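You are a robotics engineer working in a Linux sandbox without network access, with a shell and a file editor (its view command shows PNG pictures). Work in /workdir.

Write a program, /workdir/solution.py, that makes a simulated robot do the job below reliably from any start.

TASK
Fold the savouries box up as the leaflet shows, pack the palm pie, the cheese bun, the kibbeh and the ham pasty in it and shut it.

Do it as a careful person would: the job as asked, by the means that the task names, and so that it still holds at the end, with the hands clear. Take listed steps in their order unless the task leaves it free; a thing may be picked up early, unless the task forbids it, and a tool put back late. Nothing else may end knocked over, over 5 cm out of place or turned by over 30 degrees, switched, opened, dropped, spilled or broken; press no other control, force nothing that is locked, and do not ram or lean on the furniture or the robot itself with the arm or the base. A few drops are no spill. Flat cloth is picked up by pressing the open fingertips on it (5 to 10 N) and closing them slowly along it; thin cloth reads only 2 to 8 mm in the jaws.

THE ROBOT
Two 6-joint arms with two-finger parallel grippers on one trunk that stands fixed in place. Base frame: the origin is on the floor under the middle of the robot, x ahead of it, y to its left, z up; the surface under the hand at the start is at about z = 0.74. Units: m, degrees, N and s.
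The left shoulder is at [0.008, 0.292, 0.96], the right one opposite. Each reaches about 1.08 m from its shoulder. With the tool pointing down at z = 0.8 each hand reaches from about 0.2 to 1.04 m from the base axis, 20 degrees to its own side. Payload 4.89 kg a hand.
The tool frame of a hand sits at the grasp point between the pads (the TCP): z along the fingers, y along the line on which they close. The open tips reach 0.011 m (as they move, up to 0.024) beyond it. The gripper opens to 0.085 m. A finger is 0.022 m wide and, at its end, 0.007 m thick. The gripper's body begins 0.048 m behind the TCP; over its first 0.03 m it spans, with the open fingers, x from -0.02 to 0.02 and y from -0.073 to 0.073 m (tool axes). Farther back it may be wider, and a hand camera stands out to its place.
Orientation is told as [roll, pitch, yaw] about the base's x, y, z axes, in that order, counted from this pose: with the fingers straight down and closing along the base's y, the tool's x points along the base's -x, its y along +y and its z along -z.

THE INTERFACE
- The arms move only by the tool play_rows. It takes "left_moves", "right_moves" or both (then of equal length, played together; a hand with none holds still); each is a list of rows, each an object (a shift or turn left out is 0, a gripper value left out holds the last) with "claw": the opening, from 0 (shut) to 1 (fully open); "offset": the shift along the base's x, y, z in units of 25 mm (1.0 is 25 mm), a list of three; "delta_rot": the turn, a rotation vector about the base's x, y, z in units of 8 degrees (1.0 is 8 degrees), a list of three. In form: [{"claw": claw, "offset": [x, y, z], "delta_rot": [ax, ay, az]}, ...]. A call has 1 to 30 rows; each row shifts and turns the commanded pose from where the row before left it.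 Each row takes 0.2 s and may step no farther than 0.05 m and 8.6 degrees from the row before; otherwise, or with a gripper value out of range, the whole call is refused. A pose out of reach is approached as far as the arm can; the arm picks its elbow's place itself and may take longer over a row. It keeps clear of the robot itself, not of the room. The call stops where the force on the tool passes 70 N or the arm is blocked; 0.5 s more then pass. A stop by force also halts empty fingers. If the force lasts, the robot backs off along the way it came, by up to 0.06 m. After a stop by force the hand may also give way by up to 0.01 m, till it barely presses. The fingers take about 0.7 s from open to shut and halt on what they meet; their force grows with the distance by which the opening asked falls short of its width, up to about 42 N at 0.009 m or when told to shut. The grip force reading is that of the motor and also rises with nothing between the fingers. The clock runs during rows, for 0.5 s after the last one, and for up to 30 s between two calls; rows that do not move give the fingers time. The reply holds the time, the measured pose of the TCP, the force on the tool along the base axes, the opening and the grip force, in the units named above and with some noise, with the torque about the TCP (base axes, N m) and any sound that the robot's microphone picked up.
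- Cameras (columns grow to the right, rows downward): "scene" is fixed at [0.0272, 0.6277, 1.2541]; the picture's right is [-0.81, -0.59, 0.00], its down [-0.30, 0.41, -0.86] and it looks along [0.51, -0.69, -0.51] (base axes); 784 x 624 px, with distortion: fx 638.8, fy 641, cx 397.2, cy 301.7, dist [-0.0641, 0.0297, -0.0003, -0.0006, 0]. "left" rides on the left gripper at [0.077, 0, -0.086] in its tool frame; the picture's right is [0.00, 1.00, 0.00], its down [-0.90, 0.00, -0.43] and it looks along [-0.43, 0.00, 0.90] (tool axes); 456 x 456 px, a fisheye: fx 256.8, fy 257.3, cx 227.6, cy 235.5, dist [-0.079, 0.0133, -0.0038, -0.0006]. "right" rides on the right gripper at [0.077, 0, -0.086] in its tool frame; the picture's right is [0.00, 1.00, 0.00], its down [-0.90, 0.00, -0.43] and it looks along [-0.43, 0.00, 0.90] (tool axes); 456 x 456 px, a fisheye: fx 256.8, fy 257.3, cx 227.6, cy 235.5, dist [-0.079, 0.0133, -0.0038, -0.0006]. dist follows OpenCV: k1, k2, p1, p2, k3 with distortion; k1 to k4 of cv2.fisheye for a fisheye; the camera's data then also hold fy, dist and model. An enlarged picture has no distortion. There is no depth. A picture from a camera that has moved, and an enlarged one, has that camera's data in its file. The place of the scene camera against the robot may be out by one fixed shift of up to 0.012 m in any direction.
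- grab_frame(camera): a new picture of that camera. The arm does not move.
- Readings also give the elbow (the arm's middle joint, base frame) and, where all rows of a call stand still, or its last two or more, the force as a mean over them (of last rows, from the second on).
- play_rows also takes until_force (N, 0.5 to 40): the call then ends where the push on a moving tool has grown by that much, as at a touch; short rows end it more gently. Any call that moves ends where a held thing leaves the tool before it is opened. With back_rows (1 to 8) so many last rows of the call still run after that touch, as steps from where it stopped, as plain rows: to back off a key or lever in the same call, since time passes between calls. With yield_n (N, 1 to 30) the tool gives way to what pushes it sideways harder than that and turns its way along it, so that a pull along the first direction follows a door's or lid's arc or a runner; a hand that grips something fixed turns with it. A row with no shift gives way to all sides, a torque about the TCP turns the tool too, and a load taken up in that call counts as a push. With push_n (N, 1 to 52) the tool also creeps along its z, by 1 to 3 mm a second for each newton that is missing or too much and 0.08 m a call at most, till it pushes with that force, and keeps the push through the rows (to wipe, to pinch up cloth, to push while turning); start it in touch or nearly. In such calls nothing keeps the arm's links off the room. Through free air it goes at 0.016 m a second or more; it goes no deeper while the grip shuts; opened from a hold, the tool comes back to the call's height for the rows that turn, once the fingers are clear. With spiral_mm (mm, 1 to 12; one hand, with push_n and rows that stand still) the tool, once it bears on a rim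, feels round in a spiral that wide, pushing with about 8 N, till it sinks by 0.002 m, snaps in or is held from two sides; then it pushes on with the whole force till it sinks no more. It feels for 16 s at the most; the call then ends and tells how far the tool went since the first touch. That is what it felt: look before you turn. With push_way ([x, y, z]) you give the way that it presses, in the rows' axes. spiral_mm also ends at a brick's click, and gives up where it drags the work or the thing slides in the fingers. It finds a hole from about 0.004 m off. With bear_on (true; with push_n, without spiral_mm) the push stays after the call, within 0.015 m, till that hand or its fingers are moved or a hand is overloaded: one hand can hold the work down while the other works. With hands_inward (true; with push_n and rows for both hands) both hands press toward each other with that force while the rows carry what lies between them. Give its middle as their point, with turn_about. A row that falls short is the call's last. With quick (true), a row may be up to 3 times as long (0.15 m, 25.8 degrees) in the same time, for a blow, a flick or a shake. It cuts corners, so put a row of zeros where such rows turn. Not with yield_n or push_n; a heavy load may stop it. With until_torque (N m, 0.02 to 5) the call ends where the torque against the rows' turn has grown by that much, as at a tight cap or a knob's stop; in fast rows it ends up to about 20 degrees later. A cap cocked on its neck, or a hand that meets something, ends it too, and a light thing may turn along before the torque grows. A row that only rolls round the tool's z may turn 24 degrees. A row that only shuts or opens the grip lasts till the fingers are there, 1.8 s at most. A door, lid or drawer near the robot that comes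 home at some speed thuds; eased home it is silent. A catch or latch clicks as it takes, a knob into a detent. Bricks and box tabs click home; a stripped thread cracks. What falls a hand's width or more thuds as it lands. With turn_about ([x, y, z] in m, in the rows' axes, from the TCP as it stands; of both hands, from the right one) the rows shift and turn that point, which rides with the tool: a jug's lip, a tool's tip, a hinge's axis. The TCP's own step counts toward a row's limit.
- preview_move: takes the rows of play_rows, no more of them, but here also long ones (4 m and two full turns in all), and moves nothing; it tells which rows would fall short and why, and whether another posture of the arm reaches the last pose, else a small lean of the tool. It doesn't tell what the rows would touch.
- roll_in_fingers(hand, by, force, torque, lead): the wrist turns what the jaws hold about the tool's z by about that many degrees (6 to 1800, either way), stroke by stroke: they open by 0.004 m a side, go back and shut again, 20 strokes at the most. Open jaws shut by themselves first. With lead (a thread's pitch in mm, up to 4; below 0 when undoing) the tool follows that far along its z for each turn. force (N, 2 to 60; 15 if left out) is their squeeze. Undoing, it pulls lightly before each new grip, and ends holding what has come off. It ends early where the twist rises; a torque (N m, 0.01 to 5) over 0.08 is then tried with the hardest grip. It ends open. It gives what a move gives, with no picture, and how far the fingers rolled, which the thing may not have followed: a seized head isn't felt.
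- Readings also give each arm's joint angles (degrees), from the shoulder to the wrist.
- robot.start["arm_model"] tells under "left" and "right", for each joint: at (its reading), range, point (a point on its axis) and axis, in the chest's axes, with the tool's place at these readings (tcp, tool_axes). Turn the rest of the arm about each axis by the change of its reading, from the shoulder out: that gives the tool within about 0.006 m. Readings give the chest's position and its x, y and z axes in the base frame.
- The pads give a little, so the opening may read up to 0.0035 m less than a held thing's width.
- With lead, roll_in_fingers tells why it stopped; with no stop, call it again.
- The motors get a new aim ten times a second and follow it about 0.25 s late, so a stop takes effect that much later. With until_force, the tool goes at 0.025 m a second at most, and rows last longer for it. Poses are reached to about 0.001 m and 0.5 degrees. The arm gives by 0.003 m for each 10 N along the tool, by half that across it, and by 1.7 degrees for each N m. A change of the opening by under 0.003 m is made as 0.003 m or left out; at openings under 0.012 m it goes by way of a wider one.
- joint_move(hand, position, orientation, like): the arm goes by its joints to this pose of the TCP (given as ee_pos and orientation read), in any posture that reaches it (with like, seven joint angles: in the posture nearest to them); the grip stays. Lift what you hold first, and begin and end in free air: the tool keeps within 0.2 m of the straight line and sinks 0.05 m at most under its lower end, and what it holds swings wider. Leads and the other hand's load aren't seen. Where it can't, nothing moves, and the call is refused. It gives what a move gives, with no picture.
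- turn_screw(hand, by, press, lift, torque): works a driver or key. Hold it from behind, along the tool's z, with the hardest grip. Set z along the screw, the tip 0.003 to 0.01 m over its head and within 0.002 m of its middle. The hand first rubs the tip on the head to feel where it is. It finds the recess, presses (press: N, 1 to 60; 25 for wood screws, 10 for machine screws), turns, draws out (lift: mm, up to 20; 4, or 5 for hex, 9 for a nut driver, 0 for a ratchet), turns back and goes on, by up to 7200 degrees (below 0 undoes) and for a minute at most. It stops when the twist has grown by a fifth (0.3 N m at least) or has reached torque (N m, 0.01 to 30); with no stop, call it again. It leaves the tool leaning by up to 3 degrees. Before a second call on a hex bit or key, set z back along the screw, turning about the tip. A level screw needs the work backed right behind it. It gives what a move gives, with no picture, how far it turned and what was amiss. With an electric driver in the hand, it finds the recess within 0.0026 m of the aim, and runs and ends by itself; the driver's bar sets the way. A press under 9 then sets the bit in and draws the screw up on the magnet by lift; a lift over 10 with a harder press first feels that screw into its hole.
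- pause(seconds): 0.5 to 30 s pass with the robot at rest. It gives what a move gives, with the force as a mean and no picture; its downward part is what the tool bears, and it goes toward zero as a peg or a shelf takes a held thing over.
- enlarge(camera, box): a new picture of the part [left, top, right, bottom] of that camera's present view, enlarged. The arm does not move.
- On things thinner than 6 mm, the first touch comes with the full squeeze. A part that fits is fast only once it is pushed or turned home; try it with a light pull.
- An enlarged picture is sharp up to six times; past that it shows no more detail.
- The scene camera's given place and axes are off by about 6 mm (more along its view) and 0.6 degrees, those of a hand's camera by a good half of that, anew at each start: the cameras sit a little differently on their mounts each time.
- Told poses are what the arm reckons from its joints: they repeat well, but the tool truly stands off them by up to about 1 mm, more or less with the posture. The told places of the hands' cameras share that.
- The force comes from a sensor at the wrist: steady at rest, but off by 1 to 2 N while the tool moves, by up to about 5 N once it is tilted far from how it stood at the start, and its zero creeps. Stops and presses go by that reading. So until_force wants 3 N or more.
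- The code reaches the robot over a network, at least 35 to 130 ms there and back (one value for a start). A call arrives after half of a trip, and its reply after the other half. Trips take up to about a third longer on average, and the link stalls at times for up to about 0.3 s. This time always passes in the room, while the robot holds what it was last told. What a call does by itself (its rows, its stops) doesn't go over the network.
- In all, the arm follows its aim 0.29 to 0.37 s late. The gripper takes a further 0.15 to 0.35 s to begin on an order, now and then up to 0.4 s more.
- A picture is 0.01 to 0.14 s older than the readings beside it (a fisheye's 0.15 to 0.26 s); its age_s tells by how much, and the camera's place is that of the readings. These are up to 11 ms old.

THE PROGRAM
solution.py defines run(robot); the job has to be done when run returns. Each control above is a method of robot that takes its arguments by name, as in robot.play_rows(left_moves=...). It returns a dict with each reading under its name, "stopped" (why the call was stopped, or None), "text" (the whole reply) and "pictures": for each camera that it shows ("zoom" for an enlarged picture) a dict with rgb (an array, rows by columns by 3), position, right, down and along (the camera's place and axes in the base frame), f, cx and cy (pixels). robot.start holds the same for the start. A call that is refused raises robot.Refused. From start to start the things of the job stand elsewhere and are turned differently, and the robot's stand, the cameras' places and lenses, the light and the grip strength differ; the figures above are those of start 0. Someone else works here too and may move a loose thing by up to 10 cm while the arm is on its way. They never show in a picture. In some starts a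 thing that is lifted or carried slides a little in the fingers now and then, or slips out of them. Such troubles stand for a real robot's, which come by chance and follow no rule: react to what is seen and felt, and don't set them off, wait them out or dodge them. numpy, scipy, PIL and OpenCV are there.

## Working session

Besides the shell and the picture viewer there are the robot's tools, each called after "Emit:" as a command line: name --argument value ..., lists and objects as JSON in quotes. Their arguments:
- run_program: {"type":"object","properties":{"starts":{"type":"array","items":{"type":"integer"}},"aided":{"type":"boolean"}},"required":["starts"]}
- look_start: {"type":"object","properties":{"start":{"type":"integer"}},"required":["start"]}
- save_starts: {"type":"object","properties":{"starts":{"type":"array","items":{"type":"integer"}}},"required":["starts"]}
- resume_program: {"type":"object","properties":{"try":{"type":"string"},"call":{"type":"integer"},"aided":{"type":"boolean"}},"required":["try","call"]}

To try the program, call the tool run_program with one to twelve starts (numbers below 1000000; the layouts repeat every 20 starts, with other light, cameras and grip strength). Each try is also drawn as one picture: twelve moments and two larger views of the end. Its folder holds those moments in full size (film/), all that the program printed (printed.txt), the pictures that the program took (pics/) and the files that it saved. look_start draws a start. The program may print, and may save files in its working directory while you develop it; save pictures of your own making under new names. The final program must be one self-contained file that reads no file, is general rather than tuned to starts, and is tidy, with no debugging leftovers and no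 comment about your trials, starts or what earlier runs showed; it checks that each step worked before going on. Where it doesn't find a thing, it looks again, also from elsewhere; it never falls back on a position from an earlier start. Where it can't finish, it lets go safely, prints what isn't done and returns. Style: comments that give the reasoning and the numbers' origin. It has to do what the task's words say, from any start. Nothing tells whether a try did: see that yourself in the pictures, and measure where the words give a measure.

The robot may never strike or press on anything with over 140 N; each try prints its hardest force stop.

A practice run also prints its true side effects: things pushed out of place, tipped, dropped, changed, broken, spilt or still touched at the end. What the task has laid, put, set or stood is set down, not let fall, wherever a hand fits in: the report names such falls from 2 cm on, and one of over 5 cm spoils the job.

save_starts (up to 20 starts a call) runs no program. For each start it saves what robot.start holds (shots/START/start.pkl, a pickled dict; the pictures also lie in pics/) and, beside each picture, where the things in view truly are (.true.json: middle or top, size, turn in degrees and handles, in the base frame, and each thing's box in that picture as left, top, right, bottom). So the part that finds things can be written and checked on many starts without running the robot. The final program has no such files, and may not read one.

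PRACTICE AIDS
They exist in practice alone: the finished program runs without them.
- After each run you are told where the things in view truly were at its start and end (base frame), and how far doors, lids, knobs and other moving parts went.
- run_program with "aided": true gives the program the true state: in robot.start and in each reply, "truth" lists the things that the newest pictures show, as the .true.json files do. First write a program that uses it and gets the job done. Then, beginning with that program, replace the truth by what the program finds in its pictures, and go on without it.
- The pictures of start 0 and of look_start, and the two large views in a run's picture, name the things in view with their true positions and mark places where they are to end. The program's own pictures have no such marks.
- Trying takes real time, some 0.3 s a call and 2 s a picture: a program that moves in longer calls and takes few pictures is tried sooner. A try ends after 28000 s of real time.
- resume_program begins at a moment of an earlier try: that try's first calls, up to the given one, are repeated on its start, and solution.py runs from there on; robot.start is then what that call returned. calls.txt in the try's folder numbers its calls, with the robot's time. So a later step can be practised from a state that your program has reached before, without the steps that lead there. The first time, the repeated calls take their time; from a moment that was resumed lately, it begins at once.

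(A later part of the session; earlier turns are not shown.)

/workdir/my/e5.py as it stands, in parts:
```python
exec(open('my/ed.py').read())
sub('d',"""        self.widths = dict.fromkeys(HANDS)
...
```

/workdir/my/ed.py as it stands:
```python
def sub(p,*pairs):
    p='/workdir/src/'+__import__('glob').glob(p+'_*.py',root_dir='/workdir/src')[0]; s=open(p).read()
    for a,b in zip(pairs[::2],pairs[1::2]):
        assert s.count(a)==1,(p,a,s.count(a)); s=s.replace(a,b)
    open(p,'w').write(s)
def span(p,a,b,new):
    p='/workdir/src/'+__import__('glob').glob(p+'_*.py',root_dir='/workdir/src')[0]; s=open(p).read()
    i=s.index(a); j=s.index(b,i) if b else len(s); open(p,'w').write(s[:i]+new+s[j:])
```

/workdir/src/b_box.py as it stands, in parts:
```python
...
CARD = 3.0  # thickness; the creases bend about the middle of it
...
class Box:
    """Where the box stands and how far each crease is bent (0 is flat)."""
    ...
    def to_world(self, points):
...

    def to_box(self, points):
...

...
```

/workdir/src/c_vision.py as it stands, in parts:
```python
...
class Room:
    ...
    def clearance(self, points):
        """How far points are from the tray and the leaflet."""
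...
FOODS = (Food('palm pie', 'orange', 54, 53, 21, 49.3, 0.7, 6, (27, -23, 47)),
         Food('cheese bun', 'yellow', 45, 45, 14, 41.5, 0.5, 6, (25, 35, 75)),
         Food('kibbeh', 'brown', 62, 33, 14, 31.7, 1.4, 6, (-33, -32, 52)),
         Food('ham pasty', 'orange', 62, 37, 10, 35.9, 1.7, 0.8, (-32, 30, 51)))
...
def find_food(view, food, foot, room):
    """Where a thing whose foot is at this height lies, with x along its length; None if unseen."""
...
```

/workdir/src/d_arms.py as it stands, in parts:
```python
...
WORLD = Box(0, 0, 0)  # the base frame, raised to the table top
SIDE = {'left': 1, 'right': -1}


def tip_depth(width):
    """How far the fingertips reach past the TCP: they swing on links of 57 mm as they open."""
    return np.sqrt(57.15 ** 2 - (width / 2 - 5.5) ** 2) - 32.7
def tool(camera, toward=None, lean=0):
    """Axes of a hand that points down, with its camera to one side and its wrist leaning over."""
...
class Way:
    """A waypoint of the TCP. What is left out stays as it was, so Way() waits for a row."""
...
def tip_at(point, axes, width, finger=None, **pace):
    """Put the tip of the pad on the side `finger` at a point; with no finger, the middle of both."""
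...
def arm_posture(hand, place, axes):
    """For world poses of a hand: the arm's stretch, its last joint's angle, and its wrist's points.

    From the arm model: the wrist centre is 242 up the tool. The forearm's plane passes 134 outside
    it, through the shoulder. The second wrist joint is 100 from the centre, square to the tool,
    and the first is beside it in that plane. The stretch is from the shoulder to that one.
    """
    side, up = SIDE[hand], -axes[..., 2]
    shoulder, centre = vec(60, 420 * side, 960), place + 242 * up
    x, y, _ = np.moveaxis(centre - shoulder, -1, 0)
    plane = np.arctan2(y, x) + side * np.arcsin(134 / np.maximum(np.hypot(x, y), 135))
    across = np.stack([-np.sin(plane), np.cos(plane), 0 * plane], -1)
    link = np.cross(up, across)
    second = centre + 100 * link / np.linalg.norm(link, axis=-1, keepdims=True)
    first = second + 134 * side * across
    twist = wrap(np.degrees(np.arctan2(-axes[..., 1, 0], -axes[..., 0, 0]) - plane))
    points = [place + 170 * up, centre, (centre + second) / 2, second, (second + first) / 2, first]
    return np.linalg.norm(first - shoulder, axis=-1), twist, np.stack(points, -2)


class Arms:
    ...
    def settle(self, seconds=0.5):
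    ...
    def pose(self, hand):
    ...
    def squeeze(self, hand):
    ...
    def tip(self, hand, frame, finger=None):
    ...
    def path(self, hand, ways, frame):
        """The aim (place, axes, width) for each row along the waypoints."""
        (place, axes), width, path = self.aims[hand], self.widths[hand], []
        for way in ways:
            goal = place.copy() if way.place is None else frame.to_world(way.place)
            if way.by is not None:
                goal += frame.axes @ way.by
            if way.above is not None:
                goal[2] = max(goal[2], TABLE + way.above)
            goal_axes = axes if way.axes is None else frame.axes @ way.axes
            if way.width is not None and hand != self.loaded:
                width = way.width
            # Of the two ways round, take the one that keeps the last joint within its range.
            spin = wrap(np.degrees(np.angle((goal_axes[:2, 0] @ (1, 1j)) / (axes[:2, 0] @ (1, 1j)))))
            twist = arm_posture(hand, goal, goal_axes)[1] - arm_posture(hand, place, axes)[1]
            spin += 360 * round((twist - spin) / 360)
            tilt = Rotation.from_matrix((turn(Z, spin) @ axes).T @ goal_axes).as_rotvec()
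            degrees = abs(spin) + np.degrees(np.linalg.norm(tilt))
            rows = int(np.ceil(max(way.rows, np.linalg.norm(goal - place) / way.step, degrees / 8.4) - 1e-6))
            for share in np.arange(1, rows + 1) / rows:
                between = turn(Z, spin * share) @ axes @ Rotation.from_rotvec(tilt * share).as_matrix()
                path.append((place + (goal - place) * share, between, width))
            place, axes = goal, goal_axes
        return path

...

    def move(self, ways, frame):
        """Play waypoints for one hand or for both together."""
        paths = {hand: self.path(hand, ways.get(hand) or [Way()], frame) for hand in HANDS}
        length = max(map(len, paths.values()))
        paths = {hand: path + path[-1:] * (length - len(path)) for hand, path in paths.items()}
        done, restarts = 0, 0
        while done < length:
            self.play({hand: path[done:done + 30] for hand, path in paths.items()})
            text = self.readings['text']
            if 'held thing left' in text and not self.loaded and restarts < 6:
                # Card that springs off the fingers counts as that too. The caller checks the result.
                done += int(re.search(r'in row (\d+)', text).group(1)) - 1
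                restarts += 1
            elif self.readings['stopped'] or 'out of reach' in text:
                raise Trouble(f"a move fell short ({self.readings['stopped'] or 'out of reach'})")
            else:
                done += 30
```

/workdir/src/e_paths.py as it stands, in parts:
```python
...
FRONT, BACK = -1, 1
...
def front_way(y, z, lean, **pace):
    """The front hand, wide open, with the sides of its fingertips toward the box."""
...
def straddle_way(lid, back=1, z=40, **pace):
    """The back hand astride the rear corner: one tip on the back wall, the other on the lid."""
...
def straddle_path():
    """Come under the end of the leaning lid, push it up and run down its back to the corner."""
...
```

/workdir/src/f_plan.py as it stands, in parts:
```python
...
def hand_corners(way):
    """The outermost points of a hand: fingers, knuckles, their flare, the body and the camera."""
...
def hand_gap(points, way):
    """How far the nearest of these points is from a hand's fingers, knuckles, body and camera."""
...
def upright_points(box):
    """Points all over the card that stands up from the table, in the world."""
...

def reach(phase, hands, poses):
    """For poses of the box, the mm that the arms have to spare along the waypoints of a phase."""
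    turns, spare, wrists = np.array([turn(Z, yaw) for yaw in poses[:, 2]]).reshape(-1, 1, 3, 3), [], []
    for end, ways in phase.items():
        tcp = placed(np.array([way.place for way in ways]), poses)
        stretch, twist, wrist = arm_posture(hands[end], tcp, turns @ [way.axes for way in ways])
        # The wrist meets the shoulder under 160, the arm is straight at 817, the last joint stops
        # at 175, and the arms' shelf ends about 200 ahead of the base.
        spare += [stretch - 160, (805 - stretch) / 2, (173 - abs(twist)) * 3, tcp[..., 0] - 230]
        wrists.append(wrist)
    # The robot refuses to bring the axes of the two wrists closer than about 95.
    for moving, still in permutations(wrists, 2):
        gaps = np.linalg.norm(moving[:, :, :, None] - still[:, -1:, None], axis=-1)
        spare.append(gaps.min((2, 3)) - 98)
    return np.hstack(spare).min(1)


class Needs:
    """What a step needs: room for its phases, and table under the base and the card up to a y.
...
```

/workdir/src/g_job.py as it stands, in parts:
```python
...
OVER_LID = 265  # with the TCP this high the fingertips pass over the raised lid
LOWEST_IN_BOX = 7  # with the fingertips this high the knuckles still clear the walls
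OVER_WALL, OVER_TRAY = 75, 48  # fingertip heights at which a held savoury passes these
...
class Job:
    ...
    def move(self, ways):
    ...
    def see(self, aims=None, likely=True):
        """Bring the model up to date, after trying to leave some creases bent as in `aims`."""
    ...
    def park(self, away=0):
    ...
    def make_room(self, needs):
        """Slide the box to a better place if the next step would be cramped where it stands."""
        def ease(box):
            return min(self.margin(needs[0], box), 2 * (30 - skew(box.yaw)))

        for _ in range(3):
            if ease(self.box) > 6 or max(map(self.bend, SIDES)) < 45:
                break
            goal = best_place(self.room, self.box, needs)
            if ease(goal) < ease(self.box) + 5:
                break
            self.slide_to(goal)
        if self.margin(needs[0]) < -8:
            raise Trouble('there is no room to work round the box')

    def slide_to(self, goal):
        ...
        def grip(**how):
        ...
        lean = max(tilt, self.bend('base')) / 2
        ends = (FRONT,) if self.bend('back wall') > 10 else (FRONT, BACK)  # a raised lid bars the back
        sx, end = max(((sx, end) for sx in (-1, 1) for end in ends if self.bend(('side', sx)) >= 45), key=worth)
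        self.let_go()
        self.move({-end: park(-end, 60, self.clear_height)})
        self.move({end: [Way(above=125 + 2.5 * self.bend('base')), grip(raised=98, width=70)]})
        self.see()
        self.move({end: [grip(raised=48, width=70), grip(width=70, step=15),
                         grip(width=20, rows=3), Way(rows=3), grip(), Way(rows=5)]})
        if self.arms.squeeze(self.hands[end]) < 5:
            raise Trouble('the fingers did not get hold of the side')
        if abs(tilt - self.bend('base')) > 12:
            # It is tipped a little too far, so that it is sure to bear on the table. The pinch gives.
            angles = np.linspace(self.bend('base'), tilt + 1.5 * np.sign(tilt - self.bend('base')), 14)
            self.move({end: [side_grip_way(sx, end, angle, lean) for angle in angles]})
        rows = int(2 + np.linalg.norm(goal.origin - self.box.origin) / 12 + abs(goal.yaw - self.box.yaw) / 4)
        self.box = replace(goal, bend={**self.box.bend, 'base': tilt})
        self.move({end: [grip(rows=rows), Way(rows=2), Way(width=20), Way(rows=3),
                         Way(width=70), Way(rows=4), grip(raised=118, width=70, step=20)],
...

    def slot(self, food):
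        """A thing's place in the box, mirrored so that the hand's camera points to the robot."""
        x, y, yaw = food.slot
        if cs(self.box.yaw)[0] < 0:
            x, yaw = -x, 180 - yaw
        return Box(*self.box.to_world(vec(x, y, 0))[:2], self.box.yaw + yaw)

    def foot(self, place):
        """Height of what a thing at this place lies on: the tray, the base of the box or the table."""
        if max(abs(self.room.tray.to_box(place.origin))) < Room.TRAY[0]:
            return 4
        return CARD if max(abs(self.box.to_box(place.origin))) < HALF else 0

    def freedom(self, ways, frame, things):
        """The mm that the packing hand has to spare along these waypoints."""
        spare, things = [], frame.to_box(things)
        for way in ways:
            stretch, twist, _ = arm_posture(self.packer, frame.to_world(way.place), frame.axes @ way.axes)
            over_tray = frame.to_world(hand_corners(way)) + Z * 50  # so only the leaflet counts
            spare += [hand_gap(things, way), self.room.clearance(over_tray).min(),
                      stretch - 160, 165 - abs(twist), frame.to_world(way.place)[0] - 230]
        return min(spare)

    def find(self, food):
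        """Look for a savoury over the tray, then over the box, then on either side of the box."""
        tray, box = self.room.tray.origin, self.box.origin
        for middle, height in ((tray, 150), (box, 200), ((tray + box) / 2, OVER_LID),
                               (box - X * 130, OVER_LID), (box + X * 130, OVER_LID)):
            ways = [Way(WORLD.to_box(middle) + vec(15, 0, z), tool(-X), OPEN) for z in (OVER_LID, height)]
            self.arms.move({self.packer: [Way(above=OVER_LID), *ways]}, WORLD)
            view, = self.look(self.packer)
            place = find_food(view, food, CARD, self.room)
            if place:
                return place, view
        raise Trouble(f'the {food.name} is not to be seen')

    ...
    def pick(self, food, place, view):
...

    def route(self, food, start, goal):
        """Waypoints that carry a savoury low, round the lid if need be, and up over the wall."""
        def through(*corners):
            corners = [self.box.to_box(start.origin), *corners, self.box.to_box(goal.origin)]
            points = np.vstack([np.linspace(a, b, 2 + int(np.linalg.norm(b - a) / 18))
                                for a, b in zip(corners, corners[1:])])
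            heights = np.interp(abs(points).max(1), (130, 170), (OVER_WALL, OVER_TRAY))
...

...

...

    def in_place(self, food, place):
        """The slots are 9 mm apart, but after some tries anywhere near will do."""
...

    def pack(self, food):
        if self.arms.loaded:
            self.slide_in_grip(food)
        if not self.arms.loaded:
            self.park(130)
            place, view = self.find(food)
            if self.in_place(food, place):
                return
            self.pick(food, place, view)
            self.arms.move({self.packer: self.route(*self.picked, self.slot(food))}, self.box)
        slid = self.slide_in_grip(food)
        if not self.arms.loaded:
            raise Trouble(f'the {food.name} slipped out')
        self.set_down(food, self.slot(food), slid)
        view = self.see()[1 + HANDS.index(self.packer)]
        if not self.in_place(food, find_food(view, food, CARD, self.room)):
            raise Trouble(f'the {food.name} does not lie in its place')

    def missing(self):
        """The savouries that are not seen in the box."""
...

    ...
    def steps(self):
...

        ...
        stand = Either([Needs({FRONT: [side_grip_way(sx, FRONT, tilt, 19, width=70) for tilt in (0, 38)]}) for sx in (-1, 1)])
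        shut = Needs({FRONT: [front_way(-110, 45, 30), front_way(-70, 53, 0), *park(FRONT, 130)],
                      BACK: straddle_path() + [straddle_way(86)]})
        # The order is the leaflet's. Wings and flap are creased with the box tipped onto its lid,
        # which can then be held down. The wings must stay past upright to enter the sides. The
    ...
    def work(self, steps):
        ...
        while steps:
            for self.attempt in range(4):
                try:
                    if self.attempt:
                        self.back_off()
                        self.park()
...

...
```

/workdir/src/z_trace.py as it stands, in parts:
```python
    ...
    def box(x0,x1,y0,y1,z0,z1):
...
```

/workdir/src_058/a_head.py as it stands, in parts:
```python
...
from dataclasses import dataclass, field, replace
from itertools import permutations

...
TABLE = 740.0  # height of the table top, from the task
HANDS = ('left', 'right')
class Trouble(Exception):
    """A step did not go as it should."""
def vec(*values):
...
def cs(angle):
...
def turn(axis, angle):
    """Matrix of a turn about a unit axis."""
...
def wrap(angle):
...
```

View /workdir/runs/062_start71/film.png

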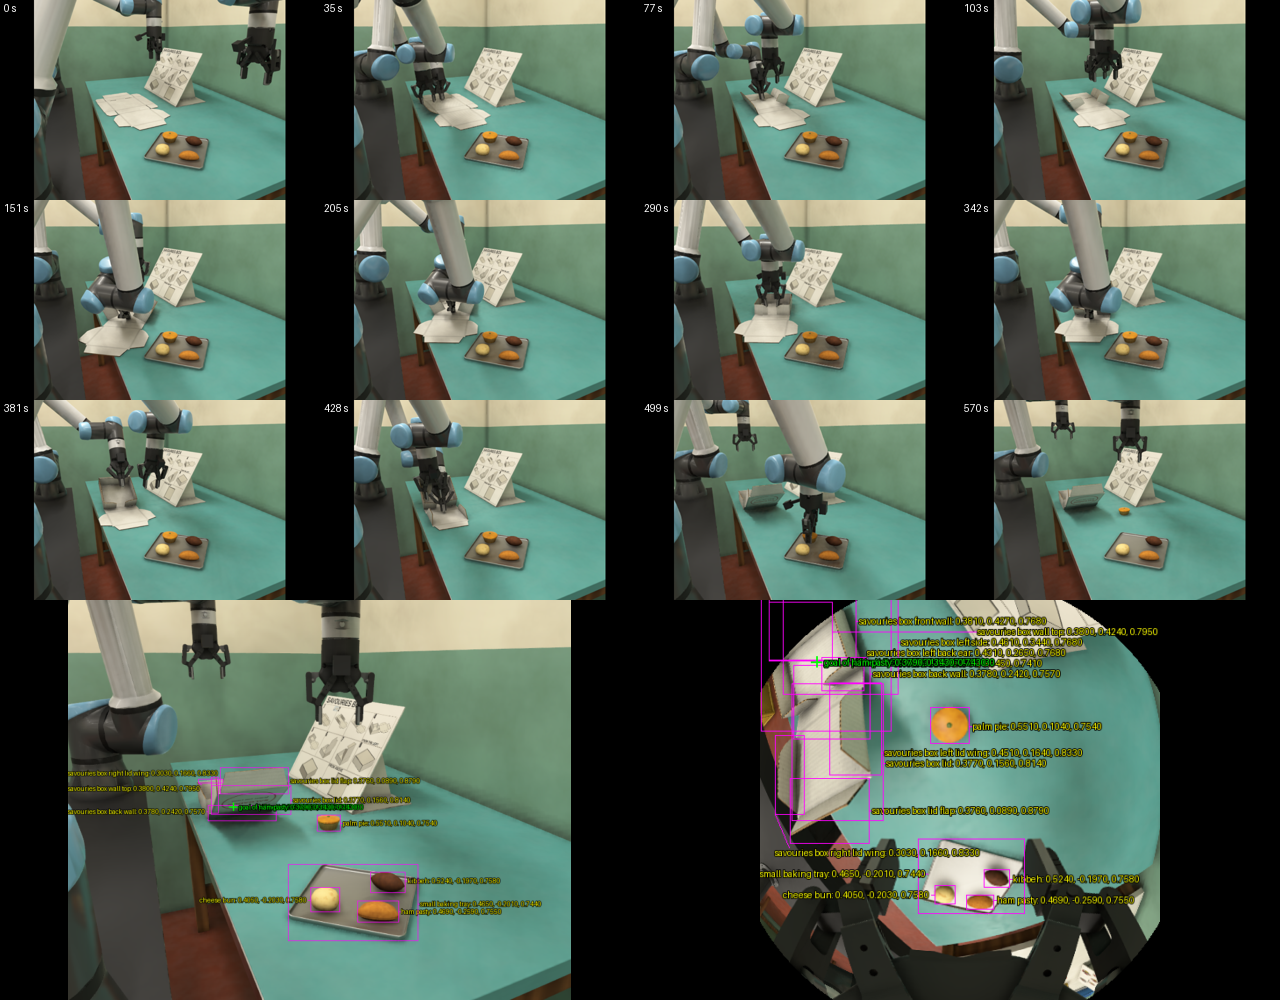

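```bash
cd /workdir && ./lg 062 48 "DONE 10" | cut -c1-200 | head -48; echo; ./lg 062 59 "DONE 8" | cut -c1-200 | head -75
```

```text
== DONE 10 pack the palm pie at call 212, 408s
#213 411s park:1292<pack L(0 258 255)w85 R(-1 -270 254)w85  
#214 414s find:1551<pack R(166 -341 139)w85  
  food#216 cheese bun foot 3.0 (563 -275 177) err(1.2 -0.4 0.0) true in box(206 -337 18) tilt 0
#217 418s pick:1611<pack R(206 -338 61)w57  
  food#219 cheese bun foot 4 (562 -276 73) err(0.4 -1.1 0.0) true in box(206 -337 18) tilt 0
#220 422s lower_round:1578<pick R(206 -338 8)w57  
      lower_round asked 57.0 -> 56.8 g0.0 Fz0.8 z7.6
#222 424s lower_round:1583<pick R(206 -338 5)w57  
      lower_round asked 57.0 -> 56.8 g0.0 Fz1.1 z5.1
#224 426s lower_round:1583<pick R(206 -338 5)F(-1 -1 6)w57g1.1  
      lower_round asked 57.0 -> 56.8 g0.3 Fz5.4 z4.9
#226 428s lower_round:1589<pick R(206 -338 13)w57  
   ! 227 stopped in row 6 (right hand): the held thing left the tool; the commanded pose is now the measured one
#228 432s close_gently:1596<pick R(206 -338 11)w42  
      close_gently asked 41.5 -> 42.1 g0.2 Fz0.4 z10.7
#230 435s close_gently:1596<pick R(206 -338 11)w41g1.5  
      close_gently asked 41.0 -> 41.2 g1.4 Fz2.1 z11.0
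#232 442s pack:1684 R(25 34 75)w41g0.9  
      trim left [ 0.3 -0.  -0.2] 0.4deg
      trim right [ 0.3 -1.1  0.3] 0.4deg
  see#236  [e481 d0.2 b0.001] err(0.8 -0.7 0.3)  0.3s 
  food#236 cheese bun foot 69.28136825258069 (462 127 53) err(1.4 0.9 0.0) true in box(25 36 83) tilt 0
#237 446s set_down:1648<pack R(25 35 38)w41g0.6  
   ! 238 stopped in row 6 (right hand): the held thing left the tool; the commanded pose is now the measured one
#238 448s set_down:1654<pack R(26 35 9)w41g1.6  
>>> pack the cheese bun: a move fell short (stopped in row 6 (right hand): the held thing left the tool; the commanded pose is now the measured one)
#239 452s back_off:1299<_back L(-0 260 319)w85 R(26 35 243)w41g1.3  
#240 453s back_off:1304<_back L(-0 310 319)w85 R(25 -14 243)w41g1.1  
#241 455s park:1292 L(-1 260 253)w85 R(-0 -140 242)w41g0.7  
      trim left [-0.4  0.3 -0.6] 0.0deg
      trim right [0.  0.5 0.1] 0.4deg
  see#245  [e603 d0.2 b0.000] err(0.6 -0.9 0.3)  0.3s 
  see#249  [e613 d0.2 b0.000] err(0.6 -0.9 0.3)  0.3s 
  food#249 cheese bun foot 236.68126581550035 (400 -37 78) err(0.4 1.6 0.0) true in box(-1 -138 251) tilt 1
  see#253  [e607 d0.2 b0.000] err(0.6 -0.9 0.3)  0.3s 
  food#253 cheese bun foot 236.68126581550035 (400 -37 78) err(0.4 1.7 0.0) true in box(-1 -138 251) tilt 1
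#254 464s set_down:1648<pack R(26 35 38)w41g0.8  
#255 466s set_down:1654<pack R(25 35 9)w41g0.9  
#256 469s set_down:1656<pack R(25 35 119)w50  
  see#260  [e572 d0.2 b0.000] err(0.7 -0.6 0.3)  0.3s 
  food#260 cheese bun foot 3.0 (461 126 58) err(1.2 0.0 0.0) true in box(24 35 17) tilt 0
== DONE 11 pack the cheese bun at call 260, 470s
#261 474s park:1292<pack L(0 260 254)w85 R(0 -270 254)w85  
#262 477s find:1551<pack R(168 -342 140)w85  
  food#264 kibbeh foot 3.0 (445 -258 117) err(0.3 -1.4 0.9) true in box(88 -342 18) tilt 0
#265 482s pick:1611<pack R(88 -344 61)w45  
  food#267 kibbeh foot 4 (445 -258 116) err(-0.5 -0.5 0.1) true in box(88 -342 18) tilt 0

== DONE 8 crease the flap at call 212, 395s
#213 397s let_go:1283<slide_to R(-1 168 102)w0g16.8 tilt 36  
#214 401s slide_to:1341<tip_to L(-1 261 255)w85 tilt 36  
#215 403s slide_to:1342<tip_to R(-82 50 164)w70 tilt 35  
  see#219  [e579 d0.3 b0.000] err(0.6 1.0 0.1)  0.3s 
#220 414s slide_to:1344<tip_to R(-82 20 71)w3g4.5 tilt 35  
>>> stand the box up: the fingers did not get hold of the side
#221 418s back_off:1299<_back L(-0 263 320)w85 R(-82 22 242)w15 tilt 35  
#222 419s back_off:1304<_back L(-1 313 320)w85 R(-82 -28 242)w15 tilt 35  
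#223 421s park:1292 L(0 260 254)w85 R(0 -140 254)w85 tilt 35  
      trim left [0.1 0.3 0.1] 0.3deg
      trim right [ 0.1 -0.2 -0.5] 0.3deg
  see#227  [e656 d0.4 b0.000] err(0.7 1.2 0.1)  1.0s 
#228 424s slide_to:1341<tip_to L(-1 259 254)w85 tilt 35  
#229 426s slide_to:1342<tip_to R(-82 48 165)w70 tilt 35  
  see#233  [e582 d0.3 b0.000] err(0.8 1.0 0.1)  0.3s 
#234 432s slide_to:1344<tip_to R(-81 19 71)w3g16.2 tilt 35  
#235 436s slide_to:1351<tip_to R(-81 -10 22)F(-1 4 6)w3g15.9 BW=34 
#236 442s slide_to:1354<tip_to L(0 259 254)w85 R(-81 -46 135)w70  
  see#240  [e598 d0.3 b0.000] err(0.6 0.3 0.3)  0.5s 
== DONE 9 stand the box up at call 240, 443s
#241 447s park:1292<pack L(-1 260 254)w85 R(-0 -270 254)w85  
#242 451s find:1551<pack R(-206 -212 140)w85  
  food#244 palm pie foot 3.0 (404 -238 143) err(-0.5 0.9 0.0) true in box(-270 -239 18) tilt 0
#245 455s pick:1611<pack R(-270 -238 61)w65  
  food#247 palm pie foot 4 (403 -238 73) err(-1.2 1.0 0.0) true in box(-270 -239 18) tilt 0
#248 458s lower_round:1578<pick R(-271 -237 8)w65  
      lower_round asked 65.0 -> 65.3 g0.0 Fz0.2 z8.2
#250 460s lower_round:1583<pick R(-271 -237 6)w65  
      lower_round asked 65.0 -> 65.3 g0.0 Fz0.3 z6.1
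#252 462s lower_round:1583<pick R(-271 -237 4)w65  
      lower_round asked 65.0 -> 65.3 g0.0 Fz0.3 z4.1
#254 464s lower_round:1583<pick R(-271 -237 4)F(-1 -0 8)w66g1.7  
      lower_round asked 65.0 -> 66.1 g1.9 Fz7.7 z3.8
#256 466s lower_round:1589<pick R(-271 -237 13)w65  
#257 468s close_gently:1596<pick R(-271 -237 11)w50g2.2  
      close_gently asked 49.3 -> 49.9 g0.5 Fz0.9 z10.3
#259 471s close_gently:1596<pick R(-271 -237 11)F(-1 -1 4)w48g15.7  
      close_gently asked 48.8 -> 49.6 g0.6 Fz0.0 z10.0
   ! 261 stopped in row 6 (right hand): the held thing left the tool; the commanded pose is now the measured one
#262 476s close_gently:1596<pick R(-271 -237 10)w49g1.5  
      close_gently asked 48.3 -> 49.3 g1.4 Fz0.4 z9.5
   ! 264 stopped in row 6 (right hand): the held thing left the tool; the commanded pose is now the measured one
#264 479s pack:1684 R(-238 -214 49)w48  
>>> pack the palm pie: a move fell short (stopped in row 6 (right hand): the held thing left the tool; the commanded pose is now the measured one)
#265 483s back_off:1299<_back L(1 260 319)w85 R(-238 -214 244)w48  
#266 484s back_off:1304<_back L(0 310 319)w85 R(-238 -264 243)w48  
#267 487s park:1292 L(-0 260 254)w85 R(-0 -142 243)w48  
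      trim left [-0.1  0.1 -0. ] 0.3deg
      trim right [ 0.7 -1.6 -0.5] 0.3deg
  see#271  [e652 d0.3 b0.000] err(0.4 0.2 0.3)  0.3s 
  see#275  [e646 d0.3 b0.000] err(0.5 0.2 0.3)  0.3s 
  food#275 palm pie foot 237.14445063110793 None  true in box(-270 -236 18) tilt 0
#276 493s park:1292<pack L(-0 261 254)w85 R(0 -269 254)w85  
#277 498s find:1551<pack R(-205 -211 139)w85  
  food#279 palm pie foot 3.0 (402 -237 145) err(0.4 0.5 0.0) true in box(-270 -236 18) tilt 0
#280 502s pick:1611<pack R(-270 -235 60)w65  
  food#282 palm pie foot 4 (402 -236 68) err(-0.5 0.7 0.0) true in box(-270 -236 18) tilt 0
#283 505s lower_round:1578<pick R(-270 -234 8)w65  
      lower_round asked 65.0 -> 65.3 g0.1 Fz0.4 z7.9
#285 507s lower_round:1583<pick R(-270 -234 6)w65  
      lower_round asked 65.0 -> 65.3 g0.0 Fz0.1 z4.8
#287 509s lower_round:1583<pick R(-270 -234 4)F(-1 -0 3)w65  
      lower_round asked 65.0 -> 65.3 g0.1 Fz3.3 z3.8
#289 510s lower_round:1589<pick R(-270 -234 13)w65  
#290 513s close_gently:1596<pick R(-270 -234 11)w50g1.6  
      close_gently asked 49.3 -> 49.6 g1.0 Fz0.7 z10.3
#292 520s pack:1684 R(28 -24 75)w50g0.8  
  see#296  [e491 d0.2 b0.000] err(1.6 1.1 0.7)  0.3s 
  food#296 palm pie foot 69.20805130446693 (585 79 66) err(-1.2 2.2 0.0) true in box(25 -27 83) tilt 0
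#297 523s set_down:1648<pack R(28 -23 39)w50g1.2  
#298 525s set_down:1654<pack R(28 -23 10)w50g0.8  
#299 528s set_down:1656<pack R(28 -23 121)w58  
  see#303  [e624 d0.2 b0.000] err(0.7 1.0 0.5)  0.3s 
  food#303 palm pie foot 3.0 (585 80 69) err(-0.5 1.3 0.0) true in box(27 -25 17) tilt 0
```

```bash
cd /workdir && ./lg 062 55 "survey" | cut -c1-200 | head -32; echo ...; ./lg 062 55 "DONE 9" | cut -c1-200 | head -84
```

```text
#1 4s survey:1222<_survey L(444 371 239)w85 R(445 111 239)w85  
#5 8s survey:1222<_survey L(424 352 200)w85 R(425 131 200)w85  
#9 12s survey:1222<_survey L(404 391 220)w85 R(405 91 219)w85  
survey (474.3 210.6 19.3) {-1: 'right', 1: 'left'} err(0.7 0.9 -0.1)
#15 19s hold:1266<fold L(-120 35 133)w47 R(1 -45 128)w0g20.2  
  see#19  [e563 d0.2 b0.000] err(1.0 0.8 -0.3)  0.3s 
#20 23s hold:1268<fold R(1 -44 8)F(-6 -0 22)w0g15.1  
#21 24s hold:1272<fold R(1 -44 7)F(-5 -0 35)w0g14.7  
#22 25s hold:1272<fold R(1 -44 7)F(-4 -0 41)w0g15.4  
  see#26  [e401 d0.2 b0.000] err(0.7 0.3 -0.4)  0.3s 
#27 30s lift:1365<fold L(-107 35 5)F(-5 -1 9)w49g4.5 R(0 -44 7)F(2 0 39)w0g15.4  
#28 33s lift:1373<fold L(-90 35 30)w47 R(0 -44 7)F(2 0 39)w0g15.0  
>>> fold up a side: ('side', -1) slipped off the pad
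#29 37s back_off:1299<_back L(-90 35 193)w59 R(0 -44 167)w12  
#30 38s back_off:1304<_back L(-91 86 193)w59 R(0 -93 168)w12  
#31 40s park:1292 L(-0 260 179)w85 R(1 -140 178)w85  
      trim left [-0.5  0.3  0.1] 0.1deg
      trim right [ 0.3 -0.  -0.6] 0.3deg
  see#35  [e585 d0.2 b0.000] err(0.2 1.2 -0.2)  0.3s 
#36 44s hold:1266<fold L(-119 35 132)w47 R(-0 -45 128)w0g20.2  
  see#40  [e566 d0.2 b0.000] err(0.6 0.7 -0.4)  0.3s 
#41 48s hold:1268<fold R(0 -45 8)F(-3 0 20)w0g14.9  
#42 50s hold:1272<fold R(0 -45 7)F(-7 -0 37)w0g15.2  
#43 51s hold:1272<fold R(0 -45 7)F(-2 1 39)w0g15.2  
  see#47  [e410 d0.2 b0.000] err(0.7 0.6 -0.3)  0.3s 
#48 56s lift:1365<fold L(-108 36 2)F(-14 1 4)w50g7.1 R(1 -45 7)F(4 1 38)w0g14.9  
#49 59s lift:1373<fold L(-99 37 28)F(-14 4 2)w50g7.4 R(2 -45 8)F(7 -1 38)w0g15.1 |box(1.8 -1.4 -1.1) LS=29 
#51 68s fold:1388 L(-77 35 103)w46 R(2 -45 8)F(3 -1 39)w0g14.8 |box(1.9 -1.4 -1.2) LS=70 
  see#55  [e295 d0.3 b0.000] err(1.2 0.9 -0.3)  0.3s 
== DONE 0 fold up a side at call 55, 69s
#56 74s lift:1365<fold L(109 35 2)F(11 1 1)w49g5.3 R(-0 -45 7)F(-3 -2 41)w0g14.6  
#57 77s lift:1373<fold L(100 35 30)F(11 2 2)w49g5.5 R(-0 -45 7)F(-3 -2 41)w0g15.6 RS=32 
...
== DONE 9 stand the box up at call 235, 435s
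#236 438s park:1292<pack L(0 260 253)w85 R(-1 -270 254)w85  
#237 442s find:1551<pack R(172 -289 140)w85  
  food#239 palm pie foot 3.0 (645 -90 -159) err(0.9 0.4 0.0) true in box(201 -259 18) tilt 0
#240 445s pick:1611<pack R(201 -258 60)w65  
  food#242 palm pie foot 4 (644 -89 -138) err(0.5 0.7 0.0) true in box(201 -259 18) tilt 0
#243 448s lower_round:1578<pick R(201 -258 7)w65  
      lower_round asked 65.0 -> 65.1 g0.0 Fz-0.4 z7.3
#245 450s lower_round:1583<pick R(201 -258 5)w65  
      lower_round asked 65.0 -> 65.1 g0.0 Fz-0.5 z5.2
#247 452s lower_round:1583<pick R(201 -258 5)F(-1 -1 4)w66  
      lower_round asked 65.0 -> 65.1 g0.5 Fz4.1 z5.0
#249 454s lower_round:1589<pick R(201 -258 14)w65  
#250 457s close_gently:1596<pick R(201 -258 11)w50g1.1  
      close_gently asked 49.3 -> 50.0 g1.0 Fz0.2 z11.2
#252 463s pack:1684 R(26 -24 75)w50g0.6  
  see#256  [e613 d0.2 b0.000] err(0.4 1.3 -0.1)  0.3s 
  food#256 palm pie foot 69.32588798927462 (504 167 46) err(-3.8 -0.6 0.0) true in box(26 -25 77) tilt 1
#257 466s set_down:1648<pack R(26 -24 38)w50g0.7  
   ! 258 stopped in row 6 (right hand): the held thing left the tool; the commanded pose is now the measured one
#258 468s set_down:1654<pack R(26 -23 12)w50g2.1  
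>>> pack the palm pie: a move fell short (stopped in row 6 (right hand): the held thing left the tool; the commanded pose is now the measured one)
#259 473s back_off:1299<_back L(0 260 319)w85 R(26 -24 243)w50g1.2  
#260 474s back_off:1304<_back L(0 309 318)w85 R(26 -73 243)w50g0.6  
#261 476s park:1292 L(1 260 254)w85 R(1 -140 244)w50g1.2  
      trim left [0.6 0.2 0.1] 0.1deg
      trim right [0.6 0.2 0.4] 0.2deg
  see#265  [e737 d0.2 b0.000] err(0.4 0.7 -0.2)  0.3s 
  see#269  [e741 d0.2 b0.000] err(0.4 0.7 -0.2)  0.3s 
  food#269 palm pie foot 238.22559910660163 (464 58 77) err(-1.0 0.3 0.0) true in box(1 -140 250) tilt 0
  see#273  [e744 d0.2 b0.000] err(0.4 0.7 -0.2)  0.3s 
  food#273 palm pie foot 238.22559910660163 (464 58 77) err(-1.0 0.3 0.0) true in box(1 -140 250) tilt 0
#274 485s set_down:1648<pack R(27 -23 38)w50  
#276 488s set_down:1654<pack R(28 -23 10)w50g1.4  
#277 492s set_down:1656<pack R(27 -23 120)w58  
  see#281  [e724 d0.2 b0.000] err(0.4 1.1 -0.1)  0.3s 
  food#281 palm pie foot 3.0 (509 170 -139) err(-0.0 1.0 0.0) true in box(27 -24 17) tilt 0
== DONE 10 pack the palm pie at call 281, 493s
#282 496s park:1292<pack L(0 260 254)w85 R(0 -270 254)w85  
#283 499s find:1551<pack R(173 -290 139)w85  
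  food#285 cheese bun foot 3.0 (564 -63 59) err(0.1 0.5 0.0) true in box(117 -245 18) tilt 0
#286 503s pick:1611<pack R(118 -245 60)w57  
  food#288 cheese bun foot 4 (564 -64 57) err(-0.3 0.2 0.0) true in box(117 -245 18) tilt 0
#289 506s lower_round:1578<pick R(118 -245 7)w57  
      lower_round asked 57.0 -> 56.7 g0.1 Fz0.2 z6.8
#291 508s lower_round:1583<pick R(118 -245 5)w57  
      lower_round asked 57.0 -> 56.7 g0.0 Fz2.4 z5.0
#293 511s lower_round:1589<pick R(117 -245 14)w57  
#294 513s close_gently:1596<pick R(117 -246 12)w41g1.7  
      close_gently asked 41.5 -> 41.3 g1.3 Fz-0.2 z11.6
#296 520s pack:1684 R(25 35 74)w41g1.5  
  see#300  [e562 d0.2 b0.000] err(0.1 1.0 -0.2)  0.3s 
  food#300 cheese bun foot 68.29464635808972 (515 229 67) err(-1.1 0.9 0.0) true in box(25 36 81) tilt 0
#301 523s set_down:1648<pack R(25 35 37)w41g1.0  
   ! 302 stopped in row 6 (right hand): the held thing left the tool; the commanded pose is now the measured one
#302 525s set_down:1654<pack R(25 36 9)w41g1.9  
>>> pack the cheese bun: a move fell short (stopped in row 6 (right hand): the held thing left the tool; the commanded pose is now the measured one)
#303 530s back_off:1299<_back L(0 260 319)w85 R(25 35 242)w41g1.1  
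#304 531s back_off:1304<_back L(-0 310 319)w85 R(25 -14 242)w41g1.0  
#305 532s park:1292 L(-0 260 254)w85 R(1 -140 242)w41g1.1  
      trim left [-0.1 -0.   0.5] 0.1deg
      trim right [ 0.6  0.6 -0.3] 0.2deg
  see#309  [e723 d0.2 b0.000] err(0.5 0.7 -0.1)  0.3s 
  see#313  [e721 d0.2 b0.000] err(0.5 0.7 -0.1)  0.3s 
  food#313 cheese bun foot 236.29481698425985 (464 61 87) err(-1.4 2.3 0.0) true in box(0 -139 251) tilt 0
  see#317  [e725 d0.2 b0.000] err(0.4 0.7 -0.1)  0.3s 
  food#317 cheese bun foot 236.29481698425985 (464 61 87) err(-1.4 2.4 0.0) true in box(1 -139 251) tilt 0
#318 542s set_down:1648<pack R(25 35 38)w41g0.9  
#319 544s set_down:1654<pack R(25 35 9)w41g0.9  
#320 547s set_down:1656<pack R(24 35 118)w50  
  see#324  [e613 d0.2 b0.000] err(0.1 1.0 -0.2)  0.3s 
  food#324 cheese bun foot 3.0 (515 228 75) err(-1.1 0.6 0.0) true in box(25 35 17) tilt 0
== DONE 11 pack the cheese bun at call 324, 548s
#325 552s park:1292<pack L(-0 260 254)w85 R(-1 -270 254)w85  
#326 555s find:1551<pack R(172 -289 140)w85  
  food#328 kibbeh foot 3.0 (618 -170 62) err(0.2 0.5 0.1) true in box(188 -341 18) tilt 0
#329 559s pick:1611<pack R(188 -341 60)w45  
  food#331 kibbeh foot 4 (618 -169 62) err(-0.1 0.8 -0.0) true in box(188 -341 18) tilt 0
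#332 562s lower_round:1578<pick R(187 -341 8)w45  
      lower_round asked 45.0 -> 44.8 g0.1 Fz-0.3 z7.6
#334 564s lower_round:1583<pick R(187 -341 6)w45  
      lower_round asked 45.0 -> 44.8 g0.0 Fz0.4 z5.9
#336 566s lower_round:1583<pick R(187 -341 5)F(-2 -0 4)w45  
      lower_round asked 45.0 -> 45.1 g0.6 Fz3.8 z5.1
```

```bash
cd /workdir && cp -r src src_062 && cat > my/e6.py <<'E'
exec(open('my/ed.py').read())
# arms
sub('d',"""SIDE = {'left': 1, 'right': -1}
""","""SIDE = {'left': 1, 'right': -1}
SHOULDER = {hand: vec(60, 420 * side, 960) for hand, side in SIDE.items()}  # from the arm model
# An arm's stretch: under 160 the wrist meets the shoulder, and at 817 the arm is straight.
FOLDED, STRETCHED = 160, 805
""",
"""    shoulder, centre = vec(60, 420 * side, 960), place + 242 * up
""","""    shoulder, centre = SHOULDER[hand], place + 242 * up
""",
"""                goal[2] = max(goal[2], TABLE + way.above)
""","""                goal[2] = max(goal[2], TABLE + way.above)
                # An arm that is nearly straight can only rise if it draws in as well.
                excess = max(0, arm_posture(hand, goal, axes)[0] - STRETCHED)
                outward = (goal - SHOULDER[hand]) * (1, 1, 0)
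                goal -= outward / np.linalg.norm(outward) * excess
""",
"""    def move(self, ways, frame):
        \"\"\"Play waypoints for one hand or for both together.\"\"\"
""","""    def move(self, ways, frame, stop_at_slip=False):
        \"\"\"Play waypoints for one hand or for both together.\"\"\"
""",
"""            if 'held thing left' in text and not self.loaded and restarts < 6:
                # Card that springs off the fingers counts as that too. The caller checks the result.
""","""            if 'held thing left' in text and not stop_at_slip and restarts < 6:
                # Card that springs off the fingers counts as that too. The caller looks afterward.
""")
sub('f',"""        # The wrist meets the shoulder under 160, the arm is straight at 817, the last joint stops
        # at 175, and the arms' shelf ends about 200 ahead of the base.
        spare += [stretch - 160, (805 - stretch) / 2, (173 - abs(twist)) * 3, tcp[..., 0] - 230]
        wrists.append(wrist)
""","""        spare.append(limb_room(tcp, stretch, twist))
        wrists.append(wrist)
""",
"""def reach(phase, hands, poses):
""","""def limb_room(place, stretch, twist):
    \"\"\"The mm that an arm has to spare. Its last joint stops at 175; its shelf ends at x = 200.\"\"\"
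    return np.min([stretch - FOLDED, (STRETCHED - stretch) / 2, (173 - abs(twist)) * 3,
                   place[..., 0] - 230], 0)


def reach(phase, hands, poses):
""")
sub('g',"""                         grip(width=20, rows=3), Way(rows=3), grip(), Way(rows=5)]})
""","""                         grip(width=20, rows=3), Way(rows=3), grip(), Way(rows=5)]})
        self.arms.settle()
""",
"""        for _ in range(3):
            if ease(self.box) > 6 or""","""        if self.picked:  # with a savoury in the box or in the hand, no side can be pinched
            return
        for _ in range(3):
            if ease(self.box) > 6 or""")
span('g','    def slot(self, food):','    def foot(self, place):','''    def slot_in_box(self, food):
        """A thing's x, y and yaw, mirrored so that the hand's camera points to the robot."""
        x, y, yaw = food.slot
        return (x, y, yaw) if cs(self.box.yaw)[0] > 0 else (-x, y, 180 - yaw)

    def slot(self, food):
        x, y, yaw = self.slot_in_box(food)
        return Box(*self.box.to_world(vec(x, y, 0))[:2], self.box.yaw + yaw)

''')
span('g','        spare, things = [], frame.to_box(things)','    def find(self, food):','''        spare, things = [], frame.to_box(things)
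        for way in ways:
            place = frame.to_world(way.place)
            stretch, twist, _ = arm_posture(self.packer, place, frame.axes @ way.axes)
            over_tray = frame.to_world(hand_corners(way)) + Z * 50  # so only the leaflet counts
            spare += [hand_gap(things, way), self.room.clearance(over_tray).min(),
                      limb_room(place, stretch, twist)]
        return min(spare)

''')
sub('g',"""            self.arms.move({self.packer: [Way(above=OVER_LID), *ways]}, WORLD)
""","""            self.arms.move({self.packer: [Way(above=OVER_LID)]}, WORLD)
            with suppress(Trouble):  # a view from short of the aim is as good
                self.arms.move({self.packer: ways}, WORLD)
""")
span('g','    def route(self, food, start, goal):','    def in_place(self, food, place):','''    def route(self, food, goal):
        """Waypoints that carry a savoury low, round the lid if need be, and up over the wall."""
        def through(*corners):
            corners = [self.box.to_box(place) * (1, 1, 0), *corners, self.box.to_box(goal.origin)]
            points = np.vstack([np.linspace(a, b, 2 + int(np.linalg.norm(b - a) / 18))
                                for a, b in zip(corners, corners[1:])])
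            heights = np.interp(abs(points).max(1), (130, 170), (OVER_WALL, OVER_TRAY))
            yaws = yaw - self.box.yaw + np.linspace(0, wrap(goal.yaw - yaw), len(points))
            return [tip_at(point + Z * z, tool(turn(Z, angle) @ -X), food.touch, step=18)
                    for point, z, angle in zip(points, heights, yaws)]

        def worth(ways):
            return min(self.freedom(ways, self.box, things), 15) - len(ways) / 9

        place, axes = self.arms.aims[self.packer]
        yaw = np.degrees(np.arctan2(-axes[1, 0], -axes[0, 0]))
        routes, things = [through()], upright_points(self.box)
        for x, y in product((-190, 190), (-30, 50)):
            routes += [through(vec(x, y, 0)), through(vec(x, 350, 0), vec(x, y, 0))]
        return max(routes, key=worth)

    def carry(self, food):
        """Bring the held savoury over its slot, and give how far it has slid along the pads.

        If it has slipped out on the way, the hand is marked as free.
        """
        hand = self.packer
        self.arms.move({hand: self.route(food, self.slot(food))}, self.box)
        view = self.see()[1 + HANDS.index(hand)]
        tip, (_, axes) = self.arms.tip(hand, WORLD), self.arms.pose(hand)
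        held = find_food(view, food, tip[2] - food.grip, self.room)
        if held and np.linalg.norm((WORLD.to_world(tip) - held.origin)[:2]) < 18:
            slid = (WORLD.to_world(tip) - held.origin)[:2] @ axes[:2, 0]
            return slid if abs(slid) > 6 else 0  # the pads hide some of it, which shifts it by 4
        if self.arms.squeeze(hand) < 0.6:
            self.arms.loaded = None
        return 0

    def set_down(self, food, place, slid=0):
        """Lower the held savoury till its foot touches, open the fingers a little and rise."""
        def at(z, step):
            return tip_at(Z * z - X * slid, tool(-X), food.touch, step=step)

        hand, low = self.packer, max(self.foot(place) + food.grip, LOWEST_IN_BOX)
        try:
            # If it slips out now, the fingers must not come down on it.
            self.arms.move({hand: [at(OVER_WALL, 18), at(25, 12), at(low, 5)]}, place,
                           stop_at_slip=True)
        except Trouble:
            if self.arms.tip(hand, place)[2] > low + 6:  # any lower, it has merely touched down
                raise
        self.arms.loaded = None
        self.arms.move({hand: [Way(width=food.width + 5), Way(rows=4), Way(by=Z * 36, step=9),
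                               Way(above=140)]}, WORLD)

''')
span('g','    def pack(self, food):','    def missing(self):','''    def pack(self, food):
        slid = self.carry(food) if self.arms.loaded else 0  # the last try may have been cut short
        if not self.arms.loaded:
            self.park(130)
            place, view = self.find(food)
            if self.in_place(food, place):
                return
            self.pick(food, place, view)
            slid = self.carry(food)
        if not self.arms.loaded:
            raise Trouble(f'the {food.name} slipped out')
        self.set_down(food, self.slot(food), slid)
        view = self.see()[1 + HANDS.index(self.packer)]
        if not self.in_place(food, find_food(view, food, CARD, self.room)):
            raise Trouble(f'the {food.name} does not lie in its place')

''')
sub('a','from itertools import permutations','from itertools import permutations, product')
sub('g',"""        shut = Needs({FRONT: [front_way(-110, 45, 30), front_way(-70, 53, 0), *park(FRONT, 130)],
                      BACK: straddle_path() + [straddle_way(86)]})
""","""        # The box cannot be slid once packing has begun, so that and shutting share one place.
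        packing = [tip_at((x, y, z), tool(turn(Z, yaw) @ -X), 60)
                   for x, y, yaw in map(self.slot_in_box, FOODS) for z in (12, 140)]
        shut = Needs({FRONT: [front_way(-110, 45, 30), front_way(-70, 53, 0), *park(FRONT, 130)],
                      BACK: straddle_path() + [straddle_way(86)]},
                     {FRONT if self.hands[FRONT] == self.packer else BACK: packing})
""",
"""            for self.attempt in range(4):
                try:
                    if self.attempt:
""","""            for self.attempt in range(5):
                try:
                    if self.attempt and not self.arms.loaded:  # a savoury is never lifted high
""")
E
python3 my/e6.py; grep -n "missing()" -B3 -A3 src/g_job.py; cat my/t5.py
```

```text
329-        """Fold the lid down with the wings inside the sides, tucking the flap behind the front."""
330-        if self.bend('flap') < 25:
331-            raise Trouble('the flap has lost its crease and would jam')
332:        for food in self.missing():
333-            self.pack(food)
334-        self.park()
335-        self.move({FRONT: [front_way(-100, 110, 30)]})
exec(open('/workdir/my/env.py').read())
RO=pickle.load(open('my/rooms.pkl','rb'))
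AFTER=[None,{('side',-1):68,('side',1):68},{('ear',-1,1):90,('ear',1,1):90},{('ear',-1,-1):90,('ear',1,-1):90},{n:90 for n in LOCKED},ON_LID,{('wing',-1):100},{('wing',1):100},{'flap':48},{'base':0},{},{},{},{},{}]
for k in range(20):
    b,e,t,l=RO[k]; j=Job.__new__(Job); r=j.room=Room(); r.edges=e; r.tray=Box(*t); r.leaflet=Box(*l); j.box=Box(*b); t0=time.time()
    S=j.steps(); lev=[c.cell_contents for c in S[0].do.__closure__ if isinstance(c.cell_contents,Lever)][0]; out=f'{k} {np.int32(b)} {lev.name[1]},{int(lev.camera[1])}:'
    def slide(goal): global out; out+=f' [{goal.x:.0f},{goal.y:.0f},{goal.yaw:.0f}]'; j.box=goal
    j.slide_to=slide
    for i,s in enumerate(S):
        try: j.make_room([q.needs for q in S[i:]])
        except Trouble: out+=' !!'
        if i<10 or i==14: out+=f' {j.margin(s.needs):.0f}'
        j.box=j.box.bent(AFTER[i] if i else {lev.name:68})
    print(out,f'{time.time()-t0:.0f}s')
```

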